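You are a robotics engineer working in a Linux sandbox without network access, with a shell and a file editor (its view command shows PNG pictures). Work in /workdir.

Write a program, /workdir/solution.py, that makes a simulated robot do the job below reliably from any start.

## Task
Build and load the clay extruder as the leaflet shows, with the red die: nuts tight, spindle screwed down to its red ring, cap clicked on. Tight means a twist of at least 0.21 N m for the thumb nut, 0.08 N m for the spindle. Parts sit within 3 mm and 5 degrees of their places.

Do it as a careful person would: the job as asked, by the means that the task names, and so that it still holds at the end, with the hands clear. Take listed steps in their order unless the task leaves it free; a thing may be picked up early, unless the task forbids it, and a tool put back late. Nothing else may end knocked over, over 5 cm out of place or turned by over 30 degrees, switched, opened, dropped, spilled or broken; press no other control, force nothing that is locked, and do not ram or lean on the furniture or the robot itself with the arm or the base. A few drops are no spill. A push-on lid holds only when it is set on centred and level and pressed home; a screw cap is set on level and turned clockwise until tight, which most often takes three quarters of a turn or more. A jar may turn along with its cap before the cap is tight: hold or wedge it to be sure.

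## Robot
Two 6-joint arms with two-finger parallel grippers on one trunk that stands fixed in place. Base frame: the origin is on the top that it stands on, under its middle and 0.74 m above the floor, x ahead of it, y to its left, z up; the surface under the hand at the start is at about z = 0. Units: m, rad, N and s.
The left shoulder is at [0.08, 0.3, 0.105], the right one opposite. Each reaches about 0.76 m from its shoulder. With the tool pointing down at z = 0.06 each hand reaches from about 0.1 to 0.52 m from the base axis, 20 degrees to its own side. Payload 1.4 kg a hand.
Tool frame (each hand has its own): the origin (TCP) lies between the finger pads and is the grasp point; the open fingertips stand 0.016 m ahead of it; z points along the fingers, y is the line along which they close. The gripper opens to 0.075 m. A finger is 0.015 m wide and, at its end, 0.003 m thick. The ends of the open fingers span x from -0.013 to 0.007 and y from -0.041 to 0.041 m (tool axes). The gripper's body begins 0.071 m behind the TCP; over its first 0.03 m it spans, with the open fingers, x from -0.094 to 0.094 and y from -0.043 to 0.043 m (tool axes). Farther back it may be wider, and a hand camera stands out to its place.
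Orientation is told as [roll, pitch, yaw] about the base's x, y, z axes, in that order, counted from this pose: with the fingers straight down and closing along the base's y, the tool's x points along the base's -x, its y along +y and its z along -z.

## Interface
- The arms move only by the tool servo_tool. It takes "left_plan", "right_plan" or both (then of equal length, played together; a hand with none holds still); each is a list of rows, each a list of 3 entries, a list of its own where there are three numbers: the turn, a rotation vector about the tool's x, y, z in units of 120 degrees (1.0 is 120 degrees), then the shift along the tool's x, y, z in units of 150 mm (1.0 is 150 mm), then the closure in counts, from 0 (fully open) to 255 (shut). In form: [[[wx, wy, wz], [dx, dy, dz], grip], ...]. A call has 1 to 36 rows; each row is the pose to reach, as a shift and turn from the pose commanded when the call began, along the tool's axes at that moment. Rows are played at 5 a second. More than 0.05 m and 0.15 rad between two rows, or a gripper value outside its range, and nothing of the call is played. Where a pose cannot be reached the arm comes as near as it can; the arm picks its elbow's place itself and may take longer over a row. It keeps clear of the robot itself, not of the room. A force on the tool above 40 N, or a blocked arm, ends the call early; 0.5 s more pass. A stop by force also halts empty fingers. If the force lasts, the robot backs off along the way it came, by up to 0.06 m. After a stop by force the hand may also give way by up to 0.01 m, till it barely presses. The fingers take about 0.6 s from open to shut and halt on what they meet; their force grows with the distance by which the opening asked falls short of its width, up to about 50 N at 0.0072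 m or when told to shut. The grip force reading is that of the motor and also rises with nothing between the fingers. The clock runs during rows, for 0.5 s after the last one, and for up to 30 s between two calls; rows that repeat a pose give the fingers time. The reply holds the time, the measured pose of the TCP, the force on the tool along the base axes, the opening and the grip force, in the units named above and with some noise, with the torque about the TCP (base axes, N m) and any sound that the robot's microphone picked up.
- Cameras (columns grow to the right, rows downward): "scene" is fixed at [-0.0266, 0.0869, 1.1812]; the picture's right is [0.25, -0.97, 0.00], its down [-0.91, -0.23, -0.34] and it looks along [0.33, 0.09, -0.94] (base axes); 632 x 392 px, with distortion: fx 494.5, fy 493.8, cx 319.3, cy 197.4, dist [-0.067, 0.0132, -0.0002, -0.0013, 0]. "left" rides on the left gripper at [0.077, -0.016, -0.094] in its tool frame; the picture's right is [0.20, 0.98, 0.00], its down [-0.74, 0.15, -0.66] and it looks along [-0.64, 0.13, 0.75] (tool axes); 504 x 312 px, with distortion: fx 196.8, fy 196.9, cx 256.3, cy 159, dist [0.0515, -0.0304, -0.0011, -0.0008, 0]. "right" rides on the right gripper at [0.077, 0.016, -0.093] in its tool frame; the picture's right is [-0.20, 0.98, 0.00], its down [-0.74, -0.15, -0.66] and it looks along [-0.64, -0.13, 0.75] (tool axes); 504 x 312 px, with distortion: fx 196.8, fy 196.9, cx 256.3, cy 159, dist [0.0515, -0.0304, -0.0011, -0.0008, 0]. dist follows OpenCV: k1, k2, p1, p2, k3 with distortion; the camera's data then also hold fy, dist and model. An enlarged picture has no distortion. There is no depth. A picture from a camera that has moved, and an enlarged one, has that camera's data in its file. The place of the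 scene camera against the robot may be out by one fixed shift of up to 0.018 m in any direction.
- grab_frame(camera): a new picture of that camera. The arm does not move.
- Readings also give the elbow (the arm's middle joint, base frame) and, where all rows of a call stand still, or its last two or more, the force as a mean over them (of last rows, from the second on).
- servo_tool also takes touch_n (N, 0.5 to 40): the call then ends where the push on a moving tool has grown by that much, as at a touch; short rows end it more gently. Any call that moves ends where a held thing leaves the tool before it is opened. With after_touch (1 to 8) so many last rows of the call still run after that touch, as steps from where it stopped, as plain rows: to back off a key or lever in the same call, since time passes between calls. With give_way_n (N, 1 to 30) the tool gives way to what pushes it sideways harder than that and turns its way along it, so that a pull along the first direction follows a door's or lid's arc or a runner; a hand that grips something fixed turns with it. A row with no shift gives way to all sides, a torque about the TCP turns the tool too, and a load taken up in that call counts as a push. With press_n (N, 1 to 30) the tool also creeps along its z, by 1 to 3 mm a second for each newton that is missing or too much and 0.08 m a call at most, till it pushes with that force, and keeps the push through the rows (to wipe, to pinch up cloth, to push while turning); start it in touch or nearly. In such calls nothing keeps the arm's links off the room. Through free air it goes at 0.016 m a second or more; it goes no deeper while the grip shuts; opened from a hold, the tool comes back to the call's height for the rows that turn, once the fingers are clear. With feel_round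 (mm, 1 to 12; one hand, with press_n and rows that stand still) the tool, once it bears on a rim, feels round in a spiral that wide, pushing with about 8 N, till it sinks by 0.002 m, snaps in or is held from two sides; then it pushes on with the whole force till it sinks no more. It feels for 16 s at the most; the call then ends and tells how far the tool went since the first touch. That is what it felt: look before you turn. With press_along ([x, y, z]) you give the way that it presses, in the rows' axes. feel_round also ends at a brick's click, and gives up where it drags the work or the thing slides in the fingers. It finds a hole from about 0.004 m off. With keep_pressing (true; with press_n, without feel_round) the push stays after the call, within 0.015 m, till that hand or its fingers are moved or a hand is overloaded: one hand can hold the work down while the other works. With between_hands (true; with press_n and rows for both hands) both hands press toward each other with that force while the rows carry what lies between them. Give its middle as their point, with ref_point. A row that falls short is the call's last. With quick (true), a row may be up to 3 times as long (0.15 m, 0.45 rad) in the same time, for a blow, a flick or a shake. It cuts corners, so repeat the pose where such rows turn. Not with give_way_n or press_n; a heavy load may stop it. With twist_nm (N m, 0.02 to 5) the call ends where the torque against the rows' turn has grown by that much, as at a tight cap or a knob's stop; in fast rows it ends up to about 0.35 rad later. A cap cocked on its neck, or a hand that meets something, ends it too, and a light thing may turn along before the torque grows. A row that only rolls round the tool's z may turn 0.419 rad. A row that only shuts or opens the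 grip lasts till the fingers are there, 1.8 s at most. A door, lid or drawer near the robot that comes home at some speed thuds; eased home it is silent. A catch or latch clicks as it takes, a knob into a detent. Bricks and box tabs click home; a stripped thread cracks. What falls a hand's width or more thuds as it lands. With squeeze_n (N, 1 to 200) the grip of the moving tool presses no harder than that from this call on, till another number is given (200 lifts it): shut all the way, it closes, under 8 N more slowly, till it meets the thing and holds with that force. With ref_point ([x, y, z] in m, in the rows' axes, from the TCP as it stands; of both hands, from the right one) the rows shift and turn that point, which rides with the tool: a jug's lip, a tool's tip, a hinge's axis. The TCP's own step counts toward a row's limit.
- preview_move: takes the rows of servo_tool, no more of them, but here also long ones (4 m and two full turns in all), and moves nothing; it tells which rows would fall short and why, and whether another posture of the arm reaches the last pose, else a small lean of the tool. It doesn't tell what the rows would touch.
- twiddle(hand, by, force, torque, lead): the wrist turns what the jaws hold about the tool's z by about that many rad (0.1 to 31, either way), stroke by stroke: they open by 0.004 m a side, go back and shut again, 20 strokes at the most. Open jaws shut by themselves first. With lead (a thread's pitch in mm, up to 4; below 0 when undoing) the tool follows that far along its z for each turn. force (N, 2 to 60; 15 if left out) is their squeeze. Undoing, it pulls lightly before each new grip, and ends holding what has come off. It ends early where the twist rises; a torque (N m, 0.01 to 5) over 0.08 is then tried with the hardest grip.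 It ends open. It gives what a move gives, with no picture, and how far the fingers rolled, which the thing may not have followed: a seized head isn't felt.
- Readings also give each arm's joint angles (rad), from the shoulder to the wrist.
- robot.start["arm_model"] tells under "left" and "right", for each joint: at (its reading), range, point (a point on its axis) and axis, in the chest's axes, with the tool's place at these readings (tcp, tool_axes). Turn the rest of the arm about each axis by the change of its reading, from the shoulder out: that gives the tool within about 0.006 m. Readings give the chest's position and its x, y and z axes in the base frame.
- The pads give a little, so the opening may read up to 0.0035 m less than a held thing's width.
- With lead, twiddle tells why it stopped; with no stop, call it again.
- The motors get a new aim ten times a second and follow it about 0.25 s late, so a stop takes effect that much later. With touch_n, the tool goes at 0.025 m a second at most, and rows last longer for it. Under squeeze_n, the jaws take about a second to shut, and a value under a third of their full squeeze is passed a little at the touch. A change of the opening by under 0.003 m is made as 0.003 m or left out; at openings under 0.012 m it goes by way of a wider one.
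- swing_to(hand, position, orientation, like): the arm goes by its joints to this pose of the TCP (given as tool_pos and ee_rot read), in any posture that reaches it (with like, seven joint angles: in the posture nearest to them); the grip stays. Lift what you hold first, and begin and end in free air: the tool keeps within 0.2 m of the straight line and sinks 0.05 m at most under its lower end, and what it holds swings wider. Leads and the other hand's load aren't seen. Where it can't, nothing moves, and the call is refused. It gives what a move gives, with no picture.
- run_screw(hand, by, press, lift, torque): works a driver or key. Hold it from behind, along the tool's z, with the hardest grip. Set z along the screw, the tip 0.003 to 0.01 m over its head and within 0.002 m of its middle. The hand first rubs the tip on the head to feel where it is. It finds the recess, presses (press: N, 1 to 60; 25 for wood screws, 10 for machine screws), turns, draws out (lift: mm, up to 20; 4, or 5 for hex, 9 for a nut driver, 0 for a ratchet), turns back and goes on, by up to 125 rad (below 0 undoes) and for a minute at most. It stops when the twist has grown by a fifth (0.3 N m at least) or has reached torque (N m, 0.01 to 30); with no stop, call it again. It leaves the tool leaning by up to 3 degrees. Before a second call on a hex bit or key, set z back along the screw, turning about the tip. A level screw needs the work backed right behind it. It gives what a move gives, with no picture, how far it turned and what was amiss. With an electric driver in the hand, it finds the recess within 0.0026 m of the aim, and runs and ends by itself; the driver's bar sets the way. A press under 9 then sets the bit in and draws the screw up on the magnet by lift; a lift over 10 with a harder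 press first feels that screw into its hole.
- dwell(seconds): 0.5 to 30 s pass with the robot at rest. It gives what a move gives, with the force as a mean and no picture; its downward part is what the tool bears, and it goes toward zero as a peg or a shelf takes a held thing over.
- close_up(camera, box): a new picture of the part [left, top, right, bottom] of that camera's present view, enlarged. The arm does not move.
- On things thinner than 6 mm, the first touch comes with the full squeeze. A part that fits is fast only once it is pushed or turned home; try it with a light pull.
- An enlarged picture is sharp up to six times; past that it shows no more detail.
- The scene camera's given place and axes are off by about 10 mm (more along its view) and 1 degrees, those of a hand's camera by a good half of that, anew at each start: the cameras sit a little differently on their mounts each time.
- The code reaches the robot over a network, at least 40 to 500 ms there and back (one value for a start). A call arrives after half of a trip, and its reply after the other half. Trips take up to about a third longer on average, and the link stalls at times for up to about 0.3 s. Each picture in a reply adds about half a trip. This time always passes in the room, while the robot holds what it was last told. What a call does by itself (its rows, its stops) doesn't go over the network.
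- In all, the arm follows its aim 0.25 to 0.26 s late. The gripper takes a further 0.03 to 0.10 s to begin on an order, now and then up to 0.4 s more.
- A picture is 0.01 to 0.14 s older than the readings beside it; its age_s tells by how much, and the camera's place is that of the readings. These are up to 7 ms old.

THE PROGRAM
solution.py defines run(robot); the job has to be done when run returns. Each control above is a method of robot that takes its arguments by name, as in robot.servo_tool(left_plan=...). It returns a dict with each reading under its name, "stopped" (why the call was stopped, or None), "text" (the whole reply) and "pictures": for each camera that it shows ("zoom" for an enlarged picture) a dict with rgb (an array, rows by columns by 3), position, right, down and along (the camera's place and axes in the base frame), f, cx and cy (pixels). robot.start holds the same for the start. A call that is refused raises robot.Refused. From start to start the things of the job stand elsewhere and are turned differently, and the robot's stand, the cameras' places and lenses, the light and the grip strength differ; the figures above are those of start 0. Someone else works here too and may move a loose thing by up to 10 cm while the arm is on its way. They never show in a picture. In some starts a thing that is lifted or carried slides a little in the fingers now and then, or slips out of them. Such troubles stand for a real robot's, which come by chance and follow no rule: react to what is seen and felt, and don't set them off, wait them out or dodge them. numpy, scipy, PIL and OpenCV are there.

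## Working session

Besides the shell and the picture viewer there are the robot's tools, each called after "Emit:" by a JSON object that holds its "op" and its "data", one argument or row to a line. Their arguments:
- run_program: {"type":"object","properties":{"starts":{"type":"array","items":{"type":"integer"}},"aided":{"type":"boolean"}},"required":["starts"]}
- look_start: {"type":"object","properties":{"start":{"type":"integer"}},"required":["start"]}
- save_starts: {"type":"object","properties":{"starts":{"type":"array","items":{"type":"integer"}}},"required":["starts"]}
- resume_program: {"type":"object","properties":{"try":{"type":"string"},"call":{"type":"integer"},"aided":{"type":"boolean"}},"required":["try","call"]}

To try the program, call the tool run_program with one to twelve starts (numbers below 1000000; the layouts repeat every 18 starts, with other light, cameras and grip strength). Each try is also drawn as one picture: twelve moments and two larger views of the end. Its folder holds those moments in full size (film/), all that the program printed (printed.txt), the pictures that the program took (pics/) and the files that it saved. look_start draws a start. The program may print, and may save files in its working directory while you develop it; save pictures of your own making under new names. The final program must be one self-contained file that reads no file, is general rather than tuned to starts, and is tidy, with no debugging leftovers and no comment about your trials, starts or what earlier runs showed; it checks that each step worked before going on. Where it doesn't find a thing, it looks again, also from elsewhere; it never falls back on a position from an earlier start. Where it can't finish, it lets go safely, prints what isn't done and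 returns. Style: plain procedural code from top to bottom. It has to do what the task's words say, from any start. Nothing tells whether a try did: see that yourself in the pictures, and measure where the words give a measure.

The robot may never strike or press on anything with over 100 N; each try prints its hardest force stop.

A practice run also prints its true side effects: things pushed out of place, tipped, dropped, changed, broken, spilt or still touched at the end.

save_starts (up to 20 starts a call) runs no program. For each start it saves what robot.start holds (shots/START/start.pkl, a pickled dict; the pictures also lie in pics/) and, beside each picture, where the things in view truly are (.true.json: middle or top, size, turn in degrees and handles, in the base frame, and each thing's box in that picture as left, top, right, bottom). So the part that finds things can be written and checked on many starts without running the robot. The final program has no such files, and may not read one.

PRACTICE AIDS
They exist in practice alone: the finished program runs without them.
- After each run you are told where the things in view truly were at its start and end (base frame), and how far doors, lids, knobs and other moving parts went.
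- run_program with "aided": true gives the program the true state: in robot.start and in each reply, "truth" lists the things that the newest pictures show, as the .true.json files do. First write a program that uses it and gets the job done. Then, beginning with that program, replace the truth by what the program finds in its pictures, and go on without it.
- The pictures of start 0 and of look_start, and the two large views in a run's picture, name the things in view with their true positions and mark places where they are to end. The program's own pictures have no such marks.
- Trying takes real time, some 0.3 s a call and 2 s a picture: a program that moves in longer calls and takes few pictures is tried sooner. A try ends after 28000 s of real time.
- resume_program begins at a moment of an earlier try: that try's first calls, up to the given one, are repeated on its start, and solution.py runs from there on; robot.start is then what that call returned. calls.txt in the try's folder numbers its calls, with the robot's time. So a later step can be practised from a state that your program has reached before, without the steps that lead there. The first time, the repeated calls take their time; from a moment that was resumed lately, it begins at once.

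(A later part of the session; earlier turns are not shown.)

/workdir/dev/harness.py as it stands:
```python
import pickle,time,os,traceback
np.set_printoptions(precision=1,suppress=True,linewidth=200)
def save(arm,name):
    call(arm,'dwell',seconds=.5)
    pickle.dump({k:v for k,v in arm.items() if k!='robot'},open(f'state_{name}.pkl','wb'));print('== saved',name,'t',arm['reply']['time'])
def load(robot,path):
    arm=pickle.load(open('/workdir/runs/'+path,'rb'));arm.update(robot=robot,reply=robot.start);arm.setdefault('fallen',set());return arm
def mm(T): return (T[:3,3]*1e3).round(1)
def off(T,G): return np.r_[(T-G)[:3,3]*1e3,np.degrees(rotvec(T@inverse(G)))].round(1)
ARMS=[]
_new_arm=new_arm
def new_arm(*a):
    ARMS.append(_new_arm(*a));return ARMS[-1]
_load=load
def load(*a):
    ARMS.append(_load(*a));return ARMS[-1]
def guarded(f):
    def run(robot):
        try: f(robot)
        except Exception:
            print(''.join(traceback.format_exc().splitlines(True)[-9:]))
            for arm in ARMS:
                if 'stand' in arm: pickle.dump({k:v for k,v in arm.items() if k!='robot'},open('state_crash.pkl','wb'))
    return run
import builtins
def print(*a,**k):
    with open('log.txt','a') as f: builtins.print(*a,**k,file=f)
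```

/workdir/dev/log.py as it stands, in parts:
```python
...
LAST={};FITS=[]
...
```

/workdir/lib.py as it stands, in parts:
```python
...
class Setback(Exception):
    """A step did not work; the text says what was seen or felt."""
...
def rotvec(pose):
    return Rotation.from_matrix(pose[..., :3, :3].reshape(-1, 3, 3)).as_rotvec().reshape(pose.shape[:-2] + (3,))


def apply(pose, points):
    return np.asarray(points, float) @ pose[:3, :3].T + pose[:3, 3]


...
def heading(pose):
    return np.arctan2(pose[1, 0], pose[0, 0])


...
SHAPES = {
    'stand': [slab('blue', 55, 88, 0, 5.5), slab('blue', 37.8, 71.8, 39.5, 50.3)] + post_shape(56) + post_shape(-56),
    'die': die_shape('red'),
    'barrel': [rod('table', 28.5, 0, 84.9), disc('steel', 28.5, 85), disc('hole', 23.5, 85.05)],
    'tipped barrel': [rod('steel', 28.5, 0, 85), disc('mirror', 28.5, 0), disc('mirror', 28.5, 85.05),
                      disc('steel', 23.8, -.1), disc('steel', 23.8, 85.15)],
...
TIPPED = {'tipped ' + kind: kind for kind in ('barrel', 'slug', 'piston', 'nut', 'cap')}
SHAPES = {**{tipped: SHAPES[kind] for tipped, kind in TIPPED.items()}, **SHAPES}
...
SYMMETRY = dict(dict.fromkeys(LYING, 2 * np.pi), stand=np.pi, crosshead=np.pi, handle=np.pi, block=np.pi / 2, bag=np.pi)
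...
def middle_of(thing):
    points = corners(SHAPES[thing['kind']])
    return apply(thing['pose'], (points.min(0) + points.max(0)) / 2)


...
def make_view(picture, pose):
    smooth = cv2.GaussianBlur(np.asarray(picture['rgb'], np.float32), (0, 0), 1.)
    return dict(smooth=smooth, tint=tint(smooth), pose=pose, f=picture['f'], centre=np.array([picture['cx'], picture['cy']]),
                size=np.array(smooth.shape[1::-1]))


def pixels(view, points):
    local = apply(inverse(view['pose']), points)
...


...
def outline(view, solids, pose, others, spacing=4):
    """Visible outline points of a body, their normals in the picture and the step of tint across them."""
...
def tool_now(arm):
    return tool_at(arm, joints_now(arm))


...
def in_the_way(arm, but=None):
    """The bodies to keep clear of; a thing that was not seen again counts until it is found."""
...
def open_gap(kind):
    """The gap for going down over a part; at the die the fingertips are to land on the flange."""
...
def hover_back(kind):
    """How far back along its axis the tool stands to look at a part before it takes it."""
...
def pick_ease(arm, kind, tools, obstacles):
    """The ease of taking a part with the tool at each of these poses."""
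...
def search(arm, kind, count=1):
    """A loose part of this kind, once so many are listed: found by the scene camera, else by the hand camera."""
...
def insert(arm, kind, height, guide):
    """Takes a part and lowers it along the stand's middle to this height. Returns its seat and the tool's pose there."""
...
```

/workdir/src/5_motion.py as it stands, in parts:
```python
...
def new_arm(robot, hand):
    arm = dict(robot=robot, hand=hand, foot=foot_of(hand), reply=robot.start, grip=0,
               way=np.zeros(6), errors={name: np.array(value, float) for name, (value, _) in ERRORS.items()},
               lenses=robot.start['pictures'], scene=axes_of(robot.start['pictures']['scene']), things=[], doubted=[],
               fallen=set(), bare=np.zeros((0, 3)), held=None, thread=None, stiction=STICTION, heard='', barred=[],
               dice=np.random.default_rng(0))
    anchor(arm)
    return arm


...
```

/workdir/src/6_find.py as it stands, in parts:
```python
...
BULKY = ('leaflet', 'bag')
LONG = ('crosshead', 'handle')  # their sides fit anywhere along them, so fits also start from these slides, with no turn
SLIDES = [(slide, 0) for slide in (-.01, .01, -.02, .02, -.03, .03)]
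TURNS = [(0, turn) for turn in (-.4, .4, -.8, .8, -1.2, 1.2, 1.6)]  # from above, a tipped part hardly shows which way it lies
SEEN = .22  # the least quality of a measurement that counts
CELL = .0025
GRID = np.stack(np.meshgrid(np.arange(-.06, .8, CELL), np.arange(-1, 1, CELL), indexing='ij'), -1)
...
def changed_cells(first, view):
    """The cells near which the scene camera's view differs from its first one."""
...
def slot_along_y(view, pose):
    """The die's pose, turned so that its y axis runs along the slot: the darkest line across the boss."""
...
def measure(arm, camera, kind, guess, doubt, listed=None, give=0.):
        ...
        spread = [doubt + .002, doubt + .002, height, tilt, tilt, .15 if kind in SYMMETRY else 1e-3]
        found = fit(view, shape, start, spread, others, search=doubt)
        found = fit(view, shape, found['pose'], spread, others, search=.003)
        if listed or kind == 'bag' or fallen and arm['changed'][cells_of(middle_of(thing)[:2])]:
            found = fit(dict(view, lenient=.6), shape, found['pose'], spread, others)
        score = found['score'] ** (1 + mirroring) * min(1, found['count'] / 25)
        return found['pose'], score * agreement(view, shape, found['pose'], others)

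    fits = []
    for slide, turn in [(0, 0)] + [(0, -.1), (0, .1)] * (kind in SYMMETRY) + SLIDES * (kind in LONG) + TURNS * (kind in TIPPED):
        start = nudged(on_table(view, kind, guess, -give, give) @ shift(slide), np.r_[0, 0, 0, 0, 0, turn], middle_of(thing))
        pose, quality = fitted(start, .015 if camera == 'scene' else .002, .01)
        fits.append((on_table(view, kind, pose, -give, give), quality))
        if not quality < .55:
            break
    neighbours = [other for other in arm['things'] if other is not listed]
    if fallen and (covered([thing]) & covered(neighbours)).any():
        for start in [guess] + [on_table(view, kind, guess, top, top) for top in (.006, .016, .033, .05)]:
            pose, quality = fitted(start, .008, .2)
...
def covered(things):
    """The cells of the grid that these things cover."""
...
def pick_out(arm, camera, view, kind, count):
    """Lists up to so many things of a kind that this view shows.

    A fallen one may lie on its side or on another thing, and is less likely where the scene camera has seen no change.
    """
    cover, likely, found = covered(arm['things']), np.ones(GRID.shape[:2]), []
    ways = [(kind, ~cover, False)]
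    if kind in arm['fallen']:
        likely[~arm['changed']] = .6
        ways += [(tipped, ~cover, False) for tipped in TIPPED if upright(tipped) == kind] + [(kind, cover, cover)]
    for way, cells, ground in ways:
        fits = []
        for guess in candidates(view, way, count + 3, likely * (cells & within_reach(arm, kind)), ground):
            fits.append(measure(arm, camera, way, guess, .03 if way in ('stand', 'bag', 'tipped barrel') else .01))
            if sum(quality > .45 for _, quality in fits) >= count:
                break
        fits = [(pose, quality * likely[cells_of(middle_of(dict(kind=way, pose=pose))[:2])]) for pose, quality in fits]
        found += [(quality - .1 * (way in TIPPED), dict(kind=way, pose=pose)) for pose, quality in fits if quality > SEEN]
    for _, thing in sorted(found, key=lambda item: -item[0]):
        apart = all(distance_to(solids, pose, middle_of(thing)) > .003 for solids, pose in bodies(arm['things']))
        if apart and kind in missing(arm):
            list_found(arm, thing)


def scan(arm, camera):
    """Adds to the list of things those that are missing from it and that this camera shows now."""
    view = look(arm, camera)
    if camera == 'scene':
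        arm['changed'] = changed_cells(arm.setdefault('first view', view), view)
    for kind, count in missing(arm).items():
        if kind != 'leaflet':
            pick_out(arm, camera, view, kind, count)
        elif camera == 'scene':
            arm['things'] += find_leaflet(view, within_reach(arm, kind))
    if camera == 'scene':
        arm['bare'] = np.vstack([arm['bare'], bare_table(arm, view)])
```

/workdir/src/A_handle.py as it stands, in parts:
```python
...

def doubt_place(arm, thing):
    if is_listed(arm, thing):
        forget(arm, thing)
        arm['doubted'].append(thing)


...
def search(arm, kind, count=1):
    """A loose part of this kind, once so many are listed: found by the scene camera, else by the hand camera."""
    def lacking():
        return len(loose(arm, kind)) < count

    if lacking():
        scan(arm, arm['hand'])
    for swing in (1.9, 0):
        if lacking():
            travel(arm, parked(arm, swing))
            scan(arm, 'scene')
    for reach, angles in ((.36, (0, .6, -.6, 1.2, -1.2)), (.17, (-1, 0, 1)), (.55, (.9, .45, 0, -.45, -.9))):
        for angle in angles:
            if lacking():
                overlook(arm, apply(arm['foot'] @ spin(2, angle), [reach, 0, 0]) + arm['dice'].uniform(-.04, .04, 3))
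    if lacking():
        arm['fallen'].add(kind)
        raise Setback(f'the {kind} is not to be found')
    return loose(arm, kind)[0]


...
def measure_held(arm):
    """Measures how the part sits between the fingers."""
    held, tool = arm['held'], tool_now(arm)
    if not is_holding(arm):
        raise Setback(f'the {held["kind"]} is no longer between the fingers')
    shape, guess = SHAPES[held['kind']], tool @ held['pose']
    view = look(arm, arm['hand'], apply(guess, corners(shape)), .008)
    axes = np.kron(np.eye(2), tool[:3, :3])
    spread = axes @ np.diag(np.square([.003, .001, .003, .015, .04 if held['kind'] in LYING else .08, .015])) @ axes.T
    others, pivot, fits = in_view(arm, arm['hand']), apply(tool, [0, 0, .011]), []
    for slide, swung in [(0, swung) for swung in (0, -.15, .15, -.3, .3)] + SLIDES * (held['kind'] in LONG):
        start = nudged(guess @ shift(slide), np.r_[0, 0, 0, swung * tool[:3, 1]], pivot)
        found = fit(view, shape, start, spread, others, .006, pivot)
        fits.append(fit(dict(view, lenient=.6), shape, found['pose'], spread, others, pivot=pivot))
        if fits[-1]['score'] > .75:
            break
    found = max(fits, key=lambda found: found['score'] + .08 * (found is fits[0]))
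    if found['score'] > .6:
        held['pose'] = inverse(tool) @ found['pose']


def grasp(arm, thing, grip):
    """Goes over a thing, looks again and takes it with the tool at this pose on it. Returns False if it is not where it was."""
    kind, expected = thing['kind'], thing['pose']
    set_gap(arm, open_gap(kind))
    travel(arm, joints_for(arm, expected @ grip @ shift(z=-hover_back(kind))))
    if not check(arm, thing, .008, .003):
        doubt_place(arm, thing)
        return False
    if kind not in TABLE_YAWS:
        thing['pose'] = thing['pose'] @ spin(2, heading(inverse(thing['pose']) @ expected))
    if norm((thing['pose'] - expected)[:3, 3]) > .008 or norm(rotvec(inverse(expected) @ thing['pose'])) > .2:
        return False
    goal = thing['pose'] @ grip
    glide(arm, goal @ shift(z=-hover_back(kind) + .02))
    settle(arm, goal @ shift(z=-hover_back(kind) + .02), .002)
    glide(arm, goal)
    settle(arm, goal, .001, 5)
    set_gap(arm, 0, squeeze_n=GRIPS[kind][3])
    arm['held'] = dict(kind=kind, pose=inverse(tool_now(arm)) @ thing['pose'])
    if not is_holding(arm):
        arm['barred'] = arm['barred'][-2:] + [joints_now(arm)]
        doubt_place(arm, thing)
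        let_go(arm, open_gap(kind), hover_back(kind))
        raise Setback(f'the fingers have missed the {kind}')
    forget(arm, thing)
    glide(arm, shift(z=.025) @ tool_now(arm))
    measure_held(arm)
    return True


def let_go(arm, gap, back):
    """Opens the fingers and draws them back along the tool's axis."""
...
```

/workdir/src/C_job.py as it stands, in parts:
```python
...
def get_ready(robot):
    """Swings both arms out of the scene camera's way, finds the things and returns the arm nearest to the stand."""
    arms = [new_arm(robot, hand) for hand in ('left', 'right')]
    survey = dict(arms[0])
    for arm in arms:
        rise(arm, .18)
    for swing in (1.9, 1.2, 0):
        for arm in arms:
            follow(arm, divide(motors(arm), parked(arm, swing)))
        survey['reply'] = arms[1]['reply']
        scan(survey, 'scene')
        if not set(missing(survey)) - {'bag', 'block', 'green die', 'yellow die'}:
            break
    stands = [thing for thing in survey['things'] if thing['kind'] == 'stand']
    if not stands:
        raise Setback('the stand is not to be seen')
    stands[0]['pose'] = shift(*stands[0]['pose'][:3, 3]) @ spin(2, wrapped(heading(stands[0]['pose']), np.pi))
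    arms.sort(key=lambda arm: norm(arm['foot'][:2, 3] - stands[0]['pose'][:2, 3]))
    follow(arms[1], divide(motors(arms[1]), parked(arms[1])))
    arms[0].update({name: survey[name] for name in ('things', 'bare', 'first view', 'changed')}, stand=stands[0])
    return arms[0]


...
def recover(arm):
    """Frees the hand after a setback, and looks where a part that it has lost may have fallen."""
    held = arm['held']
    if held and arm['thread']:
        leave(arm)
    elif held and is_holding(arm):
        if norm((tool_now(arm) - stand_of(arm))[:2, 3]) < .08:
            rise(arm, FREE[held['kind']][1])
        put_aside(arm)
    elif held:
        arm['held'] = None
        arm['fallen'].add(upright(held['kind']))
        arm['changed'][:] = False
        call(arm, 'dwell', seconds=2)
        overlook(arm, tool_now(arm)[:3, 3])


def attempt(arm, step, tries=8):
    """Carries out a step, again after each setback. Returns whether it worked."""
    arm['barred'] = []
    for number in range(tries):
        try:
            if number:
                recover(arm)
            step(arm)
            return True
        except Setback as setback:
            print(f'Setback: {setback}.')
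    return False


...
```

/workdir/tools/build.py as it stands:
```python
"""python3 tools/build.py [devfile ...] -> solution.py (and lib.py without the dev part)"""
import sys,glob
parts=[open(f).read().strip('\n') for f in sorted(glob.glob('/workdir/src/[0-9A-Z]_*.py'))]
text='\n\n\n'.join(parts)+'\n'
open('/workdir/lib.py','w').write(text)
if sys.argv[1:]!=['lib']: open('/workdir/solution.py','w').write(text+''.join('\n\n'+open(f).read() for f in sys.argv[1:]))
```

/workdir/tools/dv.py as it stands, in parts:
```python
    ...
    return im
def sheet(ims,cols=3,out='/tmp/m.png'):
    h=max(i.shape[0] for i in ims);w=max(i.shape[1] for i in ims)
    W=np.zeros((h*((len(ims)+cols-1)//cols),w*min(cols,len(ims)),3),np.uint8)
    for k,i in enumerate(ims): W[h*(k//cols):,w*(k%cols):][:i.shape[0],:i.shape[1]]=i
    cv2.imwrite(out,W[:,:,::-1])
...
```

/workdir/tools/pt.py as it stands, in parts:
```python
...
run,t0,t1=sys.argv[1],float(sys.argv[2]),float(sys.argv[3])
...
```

```bash
cd /workdir && cat tools/dv.py | head -50; cat > tools/samp.py <<'E'
import sys,pickle;sys.path.insert(0,'tools');sys.path.insert(0,'.')
from dv import *
def samples(run):
    out=[]
    with open('runs/%s/samples.pkl'%run,'rb') as f:
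        while True:
            try: out.append(pickle.load(f))
            except EOFError: return out
def sview(s):
    rgb=cv2.imdecode(s['png'],1)
    return make_view(dict(rgb=rgb,f=s['f'],cx=s['centre'][0],cy=s['centre'][1]),s['pose']),rgb
def show(ss,cols=3,scale=.7):
    ims=[]
    for s in ss:
        v,rgb=sview(s);im=rgb.copy();p,n,_=outline(v,SHAPES[s['kind']],s['result'][0],[])
        for q in pixels(v,apply(s['result'][0],p)): cv2.circle(im,(int(q[0]),int(q[1])),1,(0,255,0),-1)
        cv2.putText(im,'%.0f %s %s %.2f'%(s['t'],s['camera'],s['kind'],s['result'][1]),(5,20),0,.6,(255,0,0),2)
        ims.append(cv2.resize(im,(int(504*scale),int(312*scale))))
    while len(ims)%cols: ims.append(ims[0]*0)
    cv2.imwrite('/tmp/m.png',np.vstack([np.hstack(ims[i:i+cols]) for i in range(0,len(ims),cols)])[:,:,::-1])
E
python3 tools/build.py lib >/dev/null; python3 - <<'E'
import sys;sys.path.insert(0,'tools')
from samp import *
a=[s for s in samples('079_start3') if s['kind']=='spindle' and s['result'][1]>.2 and abs(s['result'][0][1,3]+.63)<.03][1:4]
b=[s for s in samples('079_start2') if s['kind']=='tipped nut' and s['listed'] and 1160<s['t']<1190][:3]
show(a+b,3,.85)
E
```

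```text
import sys,json,glob,pickle,time;sys.path.insert(0,'/workdir')
from lib import *
np.set_printoptions(precision=2,suppress=True,linewidth=190)
def draw(view,fits,scale=2,text=''):
    im=cv2.resize(view['smooth'].astype(np.uint8),None,fx=scale,fy=scale,interpolation=cv2.INTER_CUBIC)
    for f in fits:
        if 'points' not in f: continue
        for p,g in zip(pixels(view,apply(f['pose'],f['points'])),f['good']):
            cv2.circle(im,tuple(int(round((x+.5)*scale-.5)) for x in p),1,(0,255,0) if g else (255,0,255),-1)
    cv2.putText(im,text+' '+' '.join('%.2f/%d'%(f['score'],f['count']) for f in fits),(4,16),cv2.FONT_HERSHEY_SIMPLEX,.5,(255,255,0),1)
    return im
def sheet(ims,cols=3,out='/tmp/m.png'):
    h=max(i.shape[0] for i in ims);w=max(i.shape[1] for i in ims)
    W=np.zeros((h*((len(ims)+cols-1)//cols),w*min(cols,len(ims)),3),np.uint8)
    for k,i in enumerate(ims): W[h*(k//cols):,w*(k%cols):][:i.shape[0],:i.shape[1]]=i
    cv2.imwrite(out,W[:,:,::-1])
def loadpic(f):
    p=json.load(open(f[:-4]+'.json'));p['rgb']=cv2.imread(f)[:,:,::-1];return p
NAME={'strap die':'die','extruder barrel':'barrel','clay slug':'slug','piston':'piston','crosshead':'crosshead','wing handle':'handle','thumb nut':'nut','spindle':'spindle','lock cap':'cap','coil die':'green die','star die':'yellow die','spindle block':'block','bagged clay':'bag'}
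def truth(s):
    T={}
    for f in glob.glob(f'/workdir/shots/{s%18}/pics/*.true.json'):
        for t in json.load(open(f))['things']: T[(t['name'],tuple(t['centre']))]=t
    T=list(T.values());y=[t for t in T if t['name']=='spindle block'][0]['centre'][1]+.2
    out=[('stand',shift(.36,y))]
    for t in T:
        k=NAME.get(t['name'],t['name']);a=np.radians(t['yaw'])+(np.pi/2 if k in('spindle','die') else 0)
        out.append((k,shift(*t['centre'][:2])@spin(2,a)@LYING.get(k,np.eye(4))))
    return out
def state(p): return pickle.load(open('/workdir/runs/'+p,'rb'))
def off(T,G): return np.r_[(T-G)[:3,3]*1e3,np.degrees(rotvec(T@inverse(G)))].round(1)
def view_of(arm,f):
    """view of a saved picture with the calibrated camera pose"""
    p=loadpic(f)
    if p['position'][2]>.8: return make_view(p,arm['scene'])
    plain=dict(arm,errors=dict(arm['errors'],mount=np.zeros(6)))
    q=solve_links(inverse(arm['foot'])@axes_of(p)@inverse(mount_of(plain)))
    return make_view(p,tool_at(arm,true_joints(arm,q,0))@mount_of(arm))
```

View /tmp/m.png

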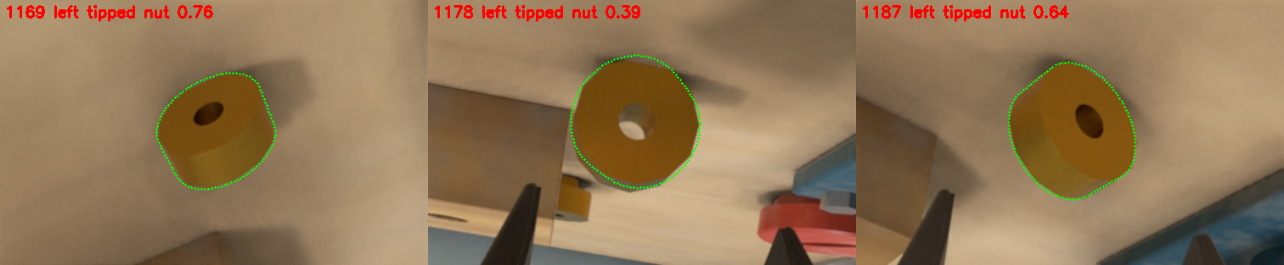

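```bash
cd /workdir && cat tools/pt.py; python3 tools/pt.py 079_start3 1366 1383 4 .6; f(){ echo "=== $1 $2"; awk -v a="$2" -v b="$3" '$0~a{p=1} p{print} p&&$0~b{exit}' runs/079_start$1/log.txt | grep -v "^  fallen\|not seen.*kept\|NOT HOLD" | cut -c1-${4:-170} | head -${5:-40}; }; f 0 "DROP die" "RESULT barrel" 150; f 8 "DROP die" "RESULT barrel" 150
```

```text
# pics of a run between two times: pt.py RUN t0 t1 [cols scale]
import sys,glob,re,subprocess
run,t0,t1=sys.argv[1],float(sys.argv[2]),float(sys.argv[3])
C=[l.split() for l in open(f'runs/{run}/calls.txt')]
P=sorted(glob.glob(f'runs/{run}/pics/*_zoom.png'),key=lambda f:int(re.search(r'/(\d+)_',f.split('pics')[1])[1]))
Z=[c for c in C if c[3]=='close_up']
print(len(P),len(Z))
F=[p for p,c in zip(P,Z) if t0<=float(c[1])<=t1];print([(c[0],c[1],p.split('/')[-1][:-9]) for p,c in zip(P,Z) if t0<=float(c[1])<=t1])
subprocess.run(['python3','tools/mont.py',*(sys.argv[4:6] or ['4','.8']),*F])
724 724
[('715', '1382.3', '776')]
=== 0 DROP die
  DROP die row 21 [321.2 154.9  53. ] t 219.3 calls 133
  at travel < bring < bring < insert < seat_die t 220.1
Setback: the arm was stopped on its way (TEST DROP).
  detour die room 11.5 lean 48 [136.8 -12.    0. ]
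  at grasp < take < insert < seat_die t 254.6
Setback: the fingers have missed the die.
  held 278 die gap 44.0 fit 0.95/169 [ 0.8 -0.1 12.9] lean -10.7 side 0.1 [([0.337, 0.09, 0.031], 1.0, 0)]
  grasp 260 die True lean 10 [331.6  85.8  -0.8] at 0 yaw -0  gap 44.0
  held 296 die gap 44.0 fit 0.93/161 [ 0.8 -0.2 13. ] lean -10.8 side -0.0 [([0.365, 0.299, 0.167], 93.0, 15)]
  held 299 die gap 44.0 fit 0.94/165 [ 0.9 -0.2 12.9] lean -10.9 side -0.2 [([0.36, 0.3, 0.071], 93.0, 0)]
  guide stand [-0.4 -0.7  0.6] 0.74/219
  lower die n=1 sight [-0.  -0.1 -0.1] [0.5 0.4 7.5] >-2 [ 0.  -0.1 -0.1 -0.   0.  -0.1] [1.4 0.4 2.6]
  inspect die [-0.3 -0.7  0.7  0.2 -0.2 -0. ] 1.00/141 [([0.36, 0.3, 0.06], 93.0, 0)]
RESULT die True 184 s 
# seat_barrel 312.0
  held 337 barrel gap 55.4 fit 0.79/126 [-1.3 -0.1 14.8] lean 33.7 side -0.1 [([0.47, 0.43, 0.064], 148.0, 1)]
  grasp 318 barrel True lean 32 [466.6 426.7  -2.5] at -2 yaw -0  gap 55.4
  DROP barrel row 12 [362.9 297.4 110.5] t 343.5 calls 210
  at travel < bring < bring < insert < seat_barrel t 344.4
Setback: the arm was stopped on its way (TEST DROP).
  held 395 tipped barrel gap 56.2 fit 0.79/194 [-0.1 -0.   6.2] lean -50.4 side -0.1 
  grasp 366 tipped barrel True lean 50 [293.  511.6  27.9] at 4 yaw 180  gap 56.2
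  laid [140.9 -29.7  51.9]
  not seen barrel FORGOTTEN
  grasp 427 barrel False lean 32 [134.8 -30.8   0. ] at -0 yaw 75  gap 73.2
  held 471 barrel gap 56.2 fit 0.86/142 [-2.  -0.  13.7] lean 31.8 side -0.2 [([0.134, 0.028, 0.066], -8.0, 0)]
  grasp 453 barrel True lean 32 [126.8  26.8  -0.5] at -0 yaw -75  gap 56.2
  held 481 barrel gap 56.2 fit 0.81/187 [-2.4  0.1 15.2] lean 32.8 side 0.3 [([0.359, 0.299, 0.137], 66.0, 0)]
  held 483 barrel gap 56.2 fit 0.81/194 [-2.4  0.  15.3] lean 32.9 side 0.3 [([0.358, 0.3, 0.119], 66.0, 1)]
  guide stand [-0.2 -0.3 -0.2] 0.66/97
  lower barrel n=1 sight [-0.4  0.4 -1.7] [0.3 0.4 8.3] >4 [-0.   0.4  2.6] >-2 [-0.4  0.4 -1.7  0.   0.1  0. ] [ 0.9 -0.2 -0.3]
  inspect barrel [-1.1  0.  -1.9 -0.1  0.4  0. ] 0.87/160 [([0.359, 0.3, 0.105], 66.0, 0)]
RESULT barrel True 190 s 
=== 8 DROP die
  DROP die row 20 [432.7 352.  108.5] t 203.9 calls 132
  at travel < bring < bring < insert < seat_die t 204.8
Setback: the arm was stopped on its way (TEST DROP).
  detour die room 10.8 lean 36 [100.4 554.8   0. ]
  grasp 222 die False lean 36 [407.8 375.5  19.7] at -1 yaw 105  gap 51.7
  detour die room 10.6 lean 30 [124.4 155.    0. ]
  grasp 232 die False lean 30 [408.4 372.4  19.5] at -2 yaw 150  gap 51.7
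  detour die room 9.1 lean 36 [ 80.  594.6   0. ]
  grasp 240 die False lean 36 [408.2 374.2  19.1] at -1 yaw 105  gap 51.7
  detour die room 10.6 lean 30 [104.6 134.8   0. ]
  grasp 247 die False lean 30 [408.3 373.2  19.8] at -2 yaw 150  gap 51.7
  detour die room 10.3 lean 42 [ 40.  594.2   0. ]
  grasp 255 die False lean 42 [408.1 373.8  18. ] at -2 yaw 120  gap 51.7
  detour die room 10.8 lean 30 [124.6 135.    0. ]
  grasp 262 die False lean 30 [410.  372.8  19.3] at -2 yaw 150  gap 51.7
  detour die room 9.5 lean 42 [140.4 555.2   0. ]
  grasp 269 die False lean 42 [407.9 374.4  17.9] at -2 yaw 120  gap 51.7
  detour die room 10.8 lean 12 [205.4  55.8   0. ]
  grasp 276 die False lean 12 [409.4 373.8  19.3] at -0 yaw 120  gap 51.7
  at take < insert < seat_die t 282.4
Setback: the die could not be taken.
  detour die room 10.1 lean 42 [ 40.4 554.2   0. ]
  grasp 290 die False lean 42 [407.9 373.9  17.8] at -2 yaw 120  gap 52.4
  detour die room 10.9 lean 12 [124.6 135.    0. ]
  grasp 300 die False lean 12 [409.8 375.5  18. ] at -0 yaw 105  gap 52.4
  detour die room 10.8 lean 30 [124.6 135.    0. ]
  at grasp < take < insert < seat_die t 328.2
Setback: the fingers have missed the die.
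  held 361 die gap 43.9 fit 0.96/162 [-0.8  0.  14.4] lean -10.4 side -0.9 [([0.42, 0.366, 0.041], 179.0, 21)]
  grasp 336 die True lean 10 [407.5 370.1  10.1] at -0 yaw 180 FAINT gap 43.9
  held 373 die gap 43.9 fit 0.98/164 [-0.8 -0.  14.7] lean -11.1 side -1.4 [([0.362, 0.251, 0.168], 80.0, 12)]
  held 377 die gap 43.9 fit 0.95/164 [-0.5 -0.1 13.9] lean -10.0 side -1.6 [([0.359, 0.249, 0.071], 80.0, 2)]
  guide stand [-0.3  0.1 -0. ] 0.75/242
  lower die n=1 sight [-0.  -0.1  0. ] [0.3 0.2 6.4] >-2 [ 0.  -0.1 -0.  -0.   0.   0.1] [0.1 1.4 1.5]
  inspect die [-0.6 -0.1  0.9  0.4 -0.1  0. ] 1.00/137 [([0.36, 0.25, 0.06], 80.0, 0)]
RESULT die True 241 s 
# seat_barrel 399.7
  held 421 barrel gap 56.1 fit 0.73/122 [-0.5 -0.  16.1] lean 30.0 side -0.2 [([0.495, 0.564, 0.071], -167.0, 0)]
  grasp 406 barrel True lean 28 [478.  564.7  -3. ] at -1 yaw 30  gap 56.1
  DROP barrel row 33 [337.8 249.4  97.5] t 434.4 calls 254
```

View /tmp/m.png

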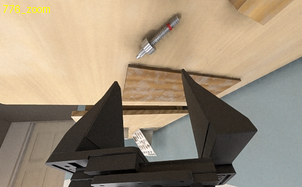

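```bash
cd /workdir && python3 - <<'E'
import re,glob,ast
from collections import defaultdict
R=defaultdict(list)
for d in sorted(glob.glob('runs/07[4-9]_start*')):
    try: L=open(d+'/log.txt').read().split('\n')
    except: continue
    for i,l in enumerate(L):
        m=re.search(r'DROP (\w+) row (\d+) \[(.*?)\]',l)
        if not m: continue
        k=m[1];z=float(m[3].split()[2]);tilts=None
        for l2 in L[i+1:]:
            if l2.startswith('RESULT'): break
            t=re.search(r'(\[\(\[.*\)\])',l2)
            if t and k in l2 and ('fallen' in l2 or 'held' in l2): tilts=[x[2] for x in ast.literal_eval(t[1])];break
        R[k].append((round(z),max(tilts) if tilts else None))
for k,v in R.items(): print(k,sorted(v,key=lambda x:x[0]))
E
echo; for d in runs/05[0-9]_start* runs/06[2]_start* runs/073_start*; do f=$d/log.txt; [ -f $f ] || f=$d/printed.txt; n=$(grep -c "left the tool\|no longer between" $f); [ $n -gt 0 ] && echo "$d: $(grep -h "^#\|Setback.*left the tool\|Setback.*no longer between" $f | grep -B1 Setback | grep -v '^--' | sed 's/Setback: the arm was stopped on its way (stopped in//;s/hand).*//;s/Setback: //;s/is no longer.*/NL/;s/^# \([a-z_]*\).*/\1/' | tr '\n' ' ' | cut -c1-150)"; done
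```

```text
die [(48, 0), (51, 0), (51, 0), (52, 0), (53, 19), (56, 0), (85, 0), (95, 180), (101, 0), (108, 48), (157, 0), (190, 180), (215, 180)]
barrel [(58, 0), (60, 90), (64, 0), (72, 0), (95, 90), (98, 90), (103, 0), (107, 90), (110, 90), (111, 90), (114, 90), (114, 0), (123, 95)]
slug [(48, 0), (48, 0), (49, 0), (49, 0), (50, 0), (53, 0), (54, 90), (57, 0), (57, 0), (58, 0), (82, 0), (102, 0), (111, 0), (114, 180), (135, 0), (150, 0), (159, 0), (163, 0), (167, 0), (168, 90), (176, 90), (177, 0), (180, 0), (189, 0), (192, 90), (216, 90)]
piston [(50, 0), (52, 0), (71, 0), (80, 0), (96, 0), (104, 0), (118, 125), (119, 0), (124, 0), (145, 146), (157, 33), (174, 0), (193, 90)]
nut [(36, 0), (56, 0), (60, 0), (70, 90), (78, 180), (79, 0), (100, 0), (110, 0), (114, 0), (118, 0), (121, 0), (128, 180), (132, 90), (140, 0), (140, 90), (143, 0), (151, 0), (153, 0), (155, 0), (167, 90), (177, 0), (180, 0), (182, 0), (191, 0), (203, 0), (209, 28)]
spindle [(27, 82), (33, 82), (42, 82), (42, 82), (44, 82), (52, 82), (61, 82), (69, 82), (84, 82), (151, 82), (158, 82), (190, 66)]
handle [(42, 0), (50, 0), (68, 0), (70, 0), (102, 0), (116, 0), (118, 0), (120, 0), (172, 0), (196, 0), (199, 174), (271, 90), (272, 180)]
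crosshead [(47, 0), (65, 0), (175, 180), (176, 7), (207, 4), (218, 90)]
cap [(50, 0), (106, 0), (107, 0), (127, 0), (171, 0), (178, 0), (179, 0), (245, 180), (251, 90), (259, 88), (259, 0), (284, 180)]

runs/050_start26: 
runs/050_start32: fasten_nut  row 8 (left  
runs/051_start21: seat_barrel  row 5 (right  
runs/051_start23: seat_barrel  row 5 (right  
runs/051_start34: fasten_spindle the spindle NL 
runs/051_start40: seat_die  row 6 (right  
runs/051_start46: seat_piston the piston NL 
runs/057_start38: fasten_nut  row 5 (left  fasten_nut the nut NL 
runs/059_start58: seat_crosshead  row 9 (right  fasten_spindle  row 6 (right  
runs/062_start73:  row 10 (right  
runs/073_start80:  row 10 (left  
runs/073_start84:  row 7 (right  
runs/073_start88:  row 28 (right  the piston NL  row 11 (right  
runs/073_start89:  row 9 (left  
```

```bash
cd /workdir && cat runs/073_start78/printed.txt | head; grep -n "missed" -B4 runs/079_start11/log.txt | head -12 | cut -c1-170; grep -h "NOT HOLDING" -A2 runs/05[0-9]_*/log.txt runs/079_*/log.txt | grep -B2 "missed" | grep "NOT HOLD" | awk '{$1="";$2="";print}' | sort | uniq -c; awk '$2>1700' runs/073_start78/calls.txt | head -3; tail -3 runs/073_start78/calls.txt; ls runs/073_start78 | head -20
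```

```text
Setback: the fingers have missed the handle.
Setback: the fingers have missed the handle.
Setback: the fingers have missed the handle.
The extruder is built and loaded.
4-  not seen green die kept
5-  detour die room 11.7 lean 12 [271.2 516.3   0. ]
6-  NOT HOLDING die 0.0104
7-  at grasp < take < insert < seat_die t 140.3
8:Setback: the fingers have missed the die.
      3   crosshead 0.0139
      8   die 0.0
      1   die 0.0003
      1   die 0.0007
      1   die 0.0104
      2   slug 0.0216
      1   tipped piston 0.0
      1   tipped slug 0.0
      1   tipped slug 0.0001
742 1703.0 s servo_tool
743 1704.6 s servo_tool
744 1713.3 s servo_tool
1015 2257.7 s servo_tool
1016 2257.9 s close_up
1017 2261.7 s servo_tool
calls.txt
film
film.png
pics
printed.txt
solution.py
```

```bash
cd /workdir && python3 - <<'E'
import subprocess
print(subprocess.run('python3 tools/pt.py 073_start78 1880 2110 5 .55',shell=True,capture_output=True,text=True).stdout[:900])
E
```

```text
224 224
[('819', '1891.6', '885'), ('820', '1892.4', '886'), ('821', '1894.8', '887'), ('822', '1897.5', '888'), ('823', '1900.0', '889'), ('826', '1917.3', '892'), ('827', '1918.2', '893'), ('830', '1927.4', '896'), ('831', '1927.9', '897'), ('834', '1935.2', '900'), ('839', '1943.1', '905'), ('845', '1952.4', '911'), ('848', '1957.2', '914'), ('849', '1957.8', '915'), ('852', '1963.5', '918'), ('863', '1983.3', '930'), ('864', '1984.1', '931'), ('865', '1986.3', '932'), ('866', '1988.9', '933'), ('867', '1991.8', '934'), ('870', '1999.7', '937'), ('871', '2000.2', '938'), ('874', '2007.2', '941'), ('879', '2015.2', '946'), ('885', '2025.8', '952'), ('888', '2029.8', '955'), ('889', '2030.2', '956'), ('892', '2034.9', '959'), ('902', '2050.2', '969'), ('903', '2051.0', '970'), ('904', '2053.6',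 '971'), ('905', '2056.4', '972'), ('906', '2059.0', '973'), ('909', '2065.6', '976'), ('910',
```

View /tmp/m.png

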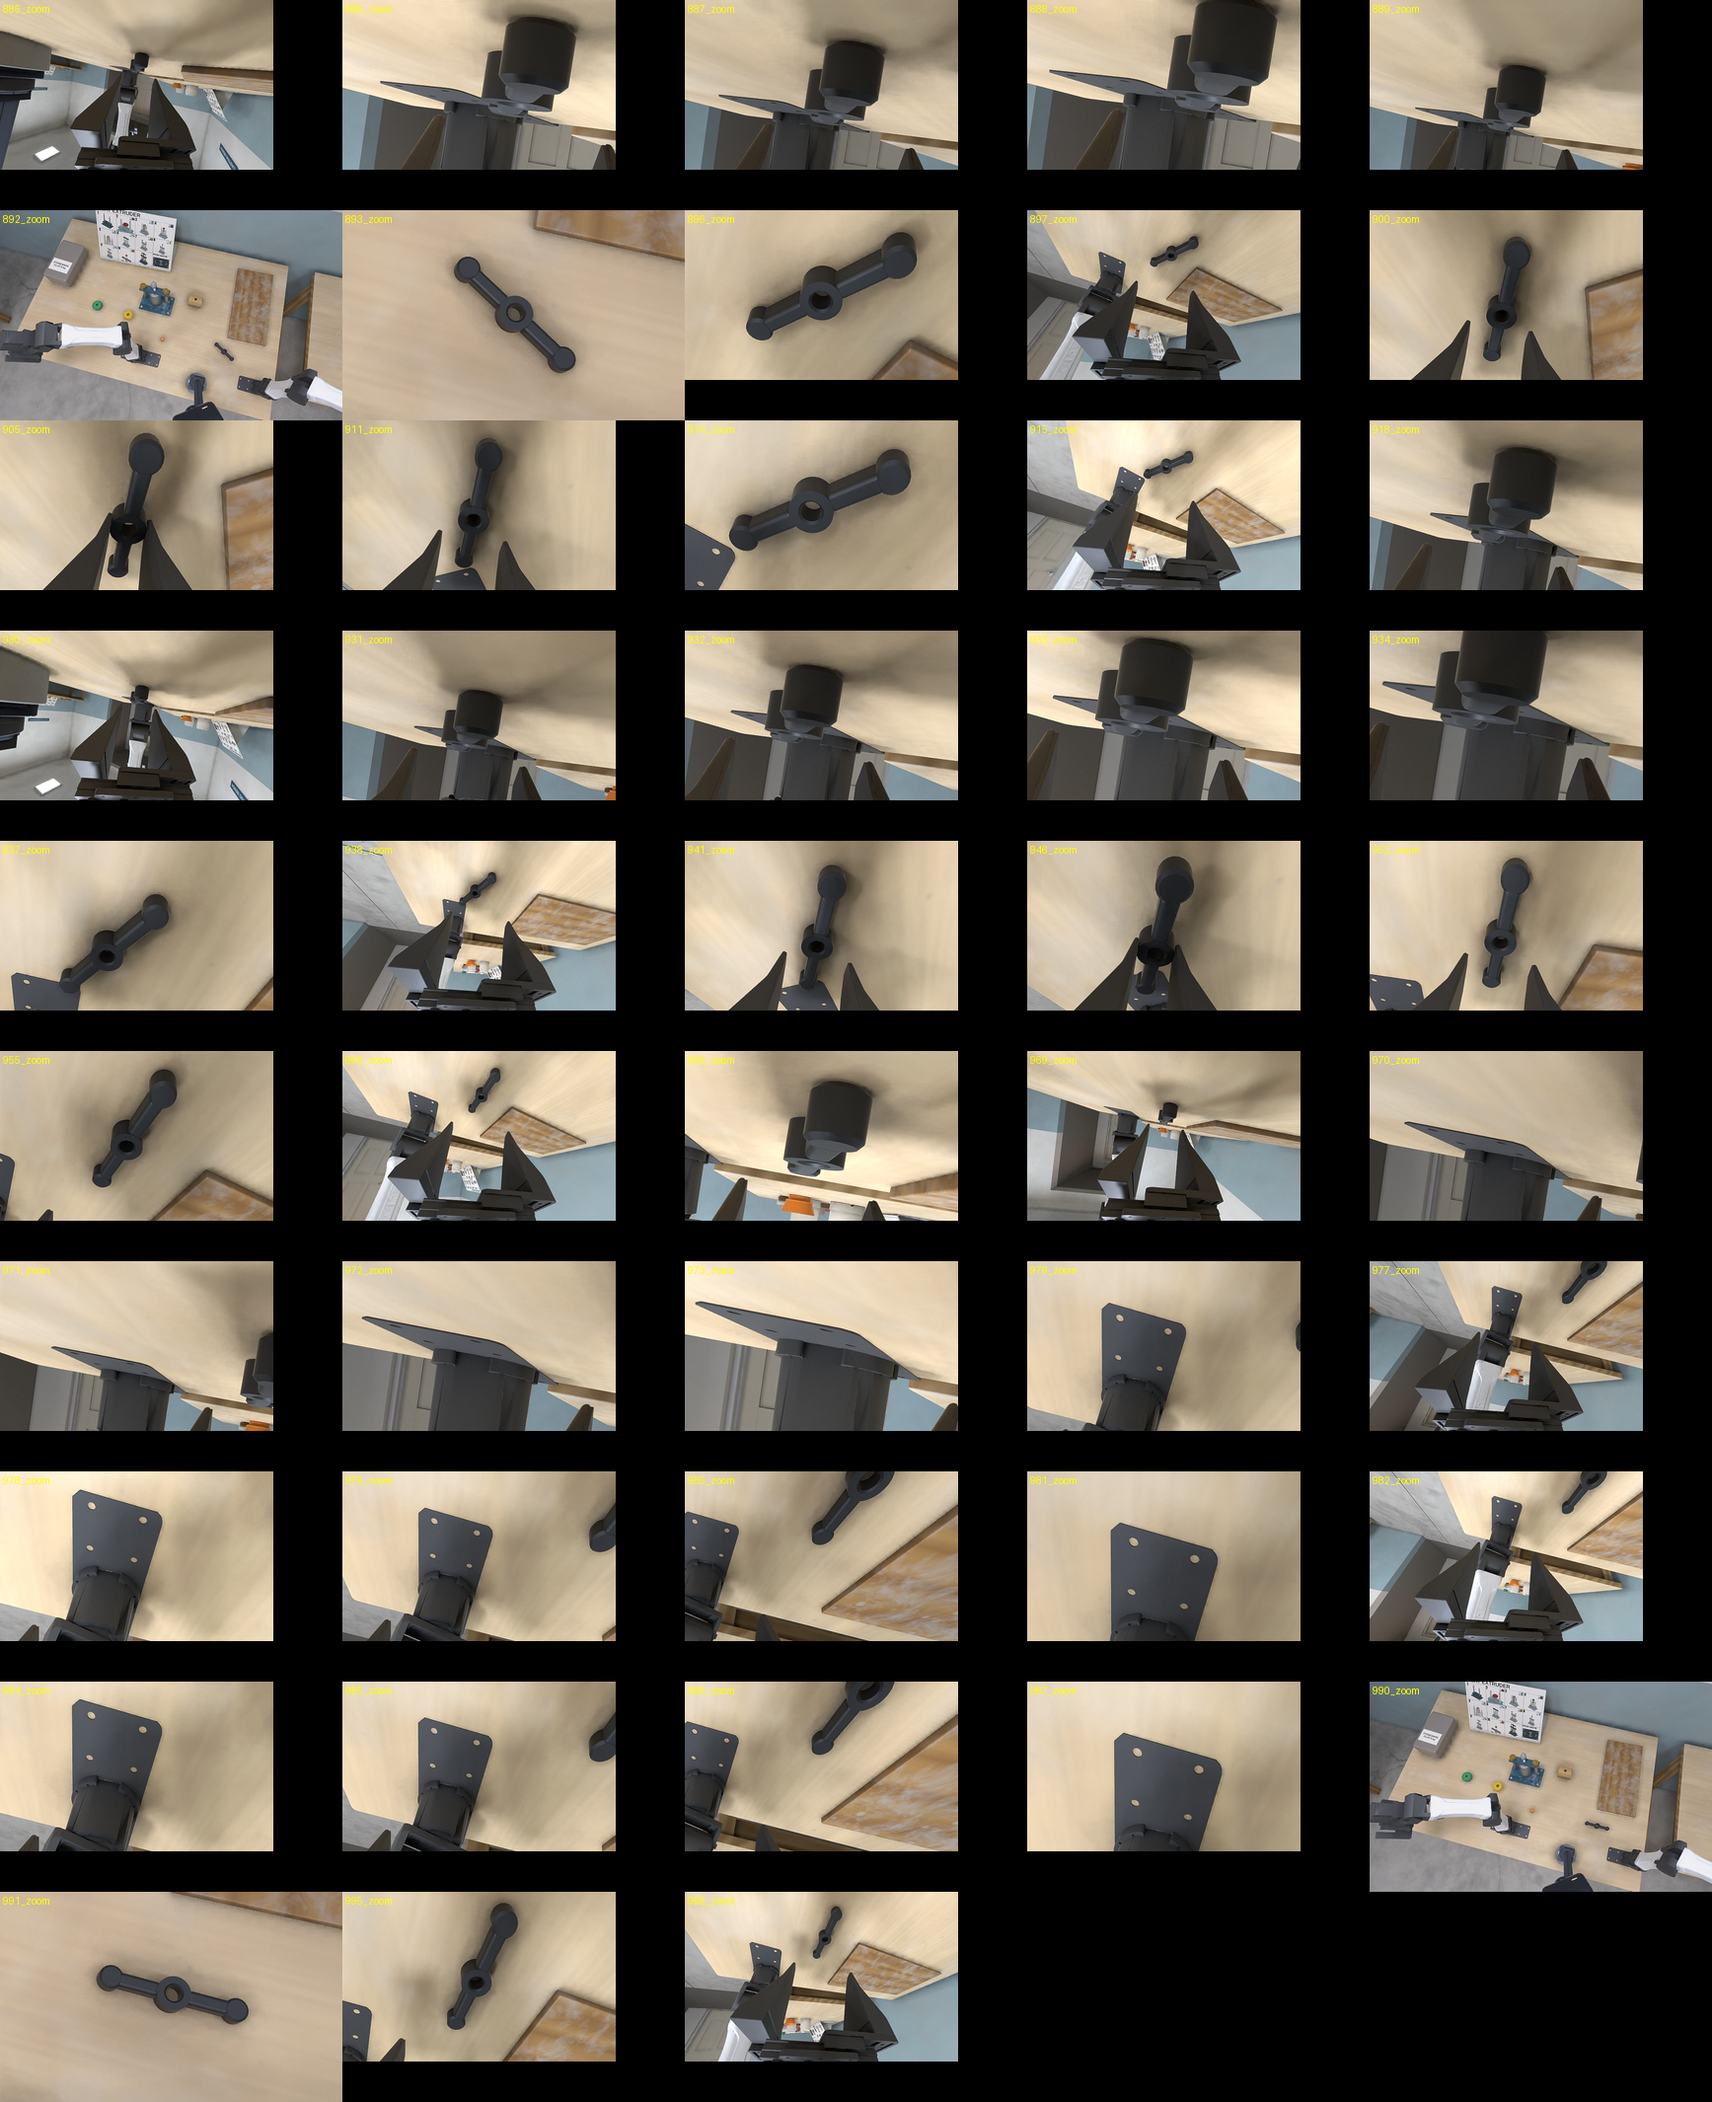

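```bash
cd /workdir && python3 - <<'E'
import sys;sys.path.insert(0,'tools');from sub import sub
# the place of a drop counts as changed; places where the fingers closed on nothing count for less
sub('src/C_job.py',"        arm['changed'][:] = False\n","        arm['changed'] = norm(GRID - tool_now(arm)[:2, 3], axis=-1) < .08\n")
sub('src/6_find.py',"arm['changed'] = changed_cells(arm.setdefault('first view', view), view)","arm['changed'] = arm['changed'] | changed_cells(arm.setdefault('first view', view), view)")
sub('src/5_motion.py',"heard='', barred=[],\n               dice=np.random.default_rng(0))","heard='', barred=[],\n               missed=[], changed=np.zeros(GRID.shape[:2], bool), dice=np.random.default_rng(0))")
sub('src/C_job.py',"('things', 'bare', 'first view', 'changed')","('things', 'bare', 'first view')")
sub('src/C_job.py',"    arm['barred'] = []\n    for number","    arm['barred'], arm['missed'] = [], []\n    for number")
sub('src/6_find.py','''    """Lists up to so many things of a kind that this view shows.

    A fallen one may lie on its side or on another thing, and is less likely where the scene camera has seen no change.
    """
    cover, likely, found = covered(arm['things']), np.ones(GRID.shape[:2]), []
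    ways = [(kind, ~cover, False)]
    if kind in arm['fallen']:
        likely[~arm['changed']] = .6
''','''    """Lists up to so many things of a kind that this view shows; they are less likely where the fingers have found nothing.

    A fallen one may lie on its side or on another thing, and is less likely where nothing is known to have changed.
    """
    cover, likely, found = covered(arm['things']), np.ones(GRID.shape[:2]), []
    ways = [(kind, ~cover, False)]
    for place in arm['missed']:
        likely[norm(GRID - place, axis=-1) < .02] *= .65
    if kind in arm['fallen']:
        likely[~arm['changed']] *= .6
''')
sub('src/A_handle.py',"        arm['fallen'].add(kind)\n        raise Setback(f'the {kind} is not to be found')","        arm['fallen'].add(kind)\n        arm['missed'] = []\n        raise Setback(f'the {kind} is not to be found')")
sub('src/A_handle.py',"        doubt_place(arm, thing)\n        let_go(arm, open_gap(kind), hover_back(kind))","        arm['missed'].append(middle_of(thing)[:2])\n        doubt_place(arm, thing)\n        let_go(arm, open_gap(kind), hover_back(kind))")
# other starts for the fit only where the place is in doubt
sub('src/6_find.py','''LONG = ('crosshead', 'handle')  # their sides fit anywhere along them, so fits also start from these slides, with no turn
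SLIDES = [(slide, 0) for slide in (-.01, .01, -.02, .02, -.03, .03)]
TURNS = [(0, turn) for turn in (-.4, .4, -.8, .8, -1.2, 1.2, 1.6)]  # from above, a tipped part hardly shows which way it lies
''','''# Further slides and turns from which a fit starts: long sides fit anywhere along them, and a lying part hardly shows its way.
SLIDES = dict.fromkeys(('crosshead', 'handle'), [(slide, 0) for slide in (-.01, .01, -.02, .02, -.03, .03)])
TURNS = dict(dict.fromkeys(TIPPED, [(0, turn) for turn in (-.4, .4, -.8, .8, -1.2, 1.2, 1.6, np.pi)]), spindle=[(0, np.pi)])
''')
sub('src/6_find.py','''    fits = []
    for slide, turn in [(0, 0)] + [(0, -.1), (0, .1)] * (kind in SYMMETRY) + SLIDES * (kind in LONG) + TURNS * (kind in TIPPED):
''','''    fits, further = [], SLIDES.get(kind, []) + TURNS.get(kind, []) * (doubt >= .01)
    for slide, turn in [(0, 0)] + [(0, -.1), (0, .1)] * (kind in SYMMETRY) + further:
''')
sub('src/A_handle.py',"+ SLIDES * (held['kind'] in LONG):","+ SLIDES.get(held['kind'], []):")
# a thing that is measured somewhat elsewhere again is taken there if the grip still suits
sub('src/A_handle.py','''    if norm((thing['pose'] - expected)[:3, 3]) > .008 or norm(rotvec(inverse(expected) @ thing['pose'])) > .2:
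        return False
    goal = thing['pose'] @ grip
''','''    goal = thing['pose'] @ grip
    if norm((thing['pose'] - expected)[:3, 3]) > .008 or norm(rotvec(inverse(expected) @ thing['pose'])) > .2:
        thing['shifts'] = thing.get('shifts', 0) + 1
        if thing['shifts'] < 3 or pick_ease(arm, kind, goal[None], in_the_way(arm, thing))[0] < 0:
            return False
''')
E
cat >> dev/log.py <<'E'
_mh2=measure_held
def measure_held(arm):
    _mh2(arm)
    if arm['held']['kind']=='die':
        P=tool_now(arm)@arm['held']['pose'];print('  slot in hand %.1f'%np.degrees(heading(inverse(P)@slot_along_y(LAST['view'],P))))
E
python3 tools/build.py dev/harness.py dev/log.py dev/t1.py && python3 -c "import solution" && grep -n "LONG" src/*.py; cp -r src old/src_080
```

```text
(no output)
```

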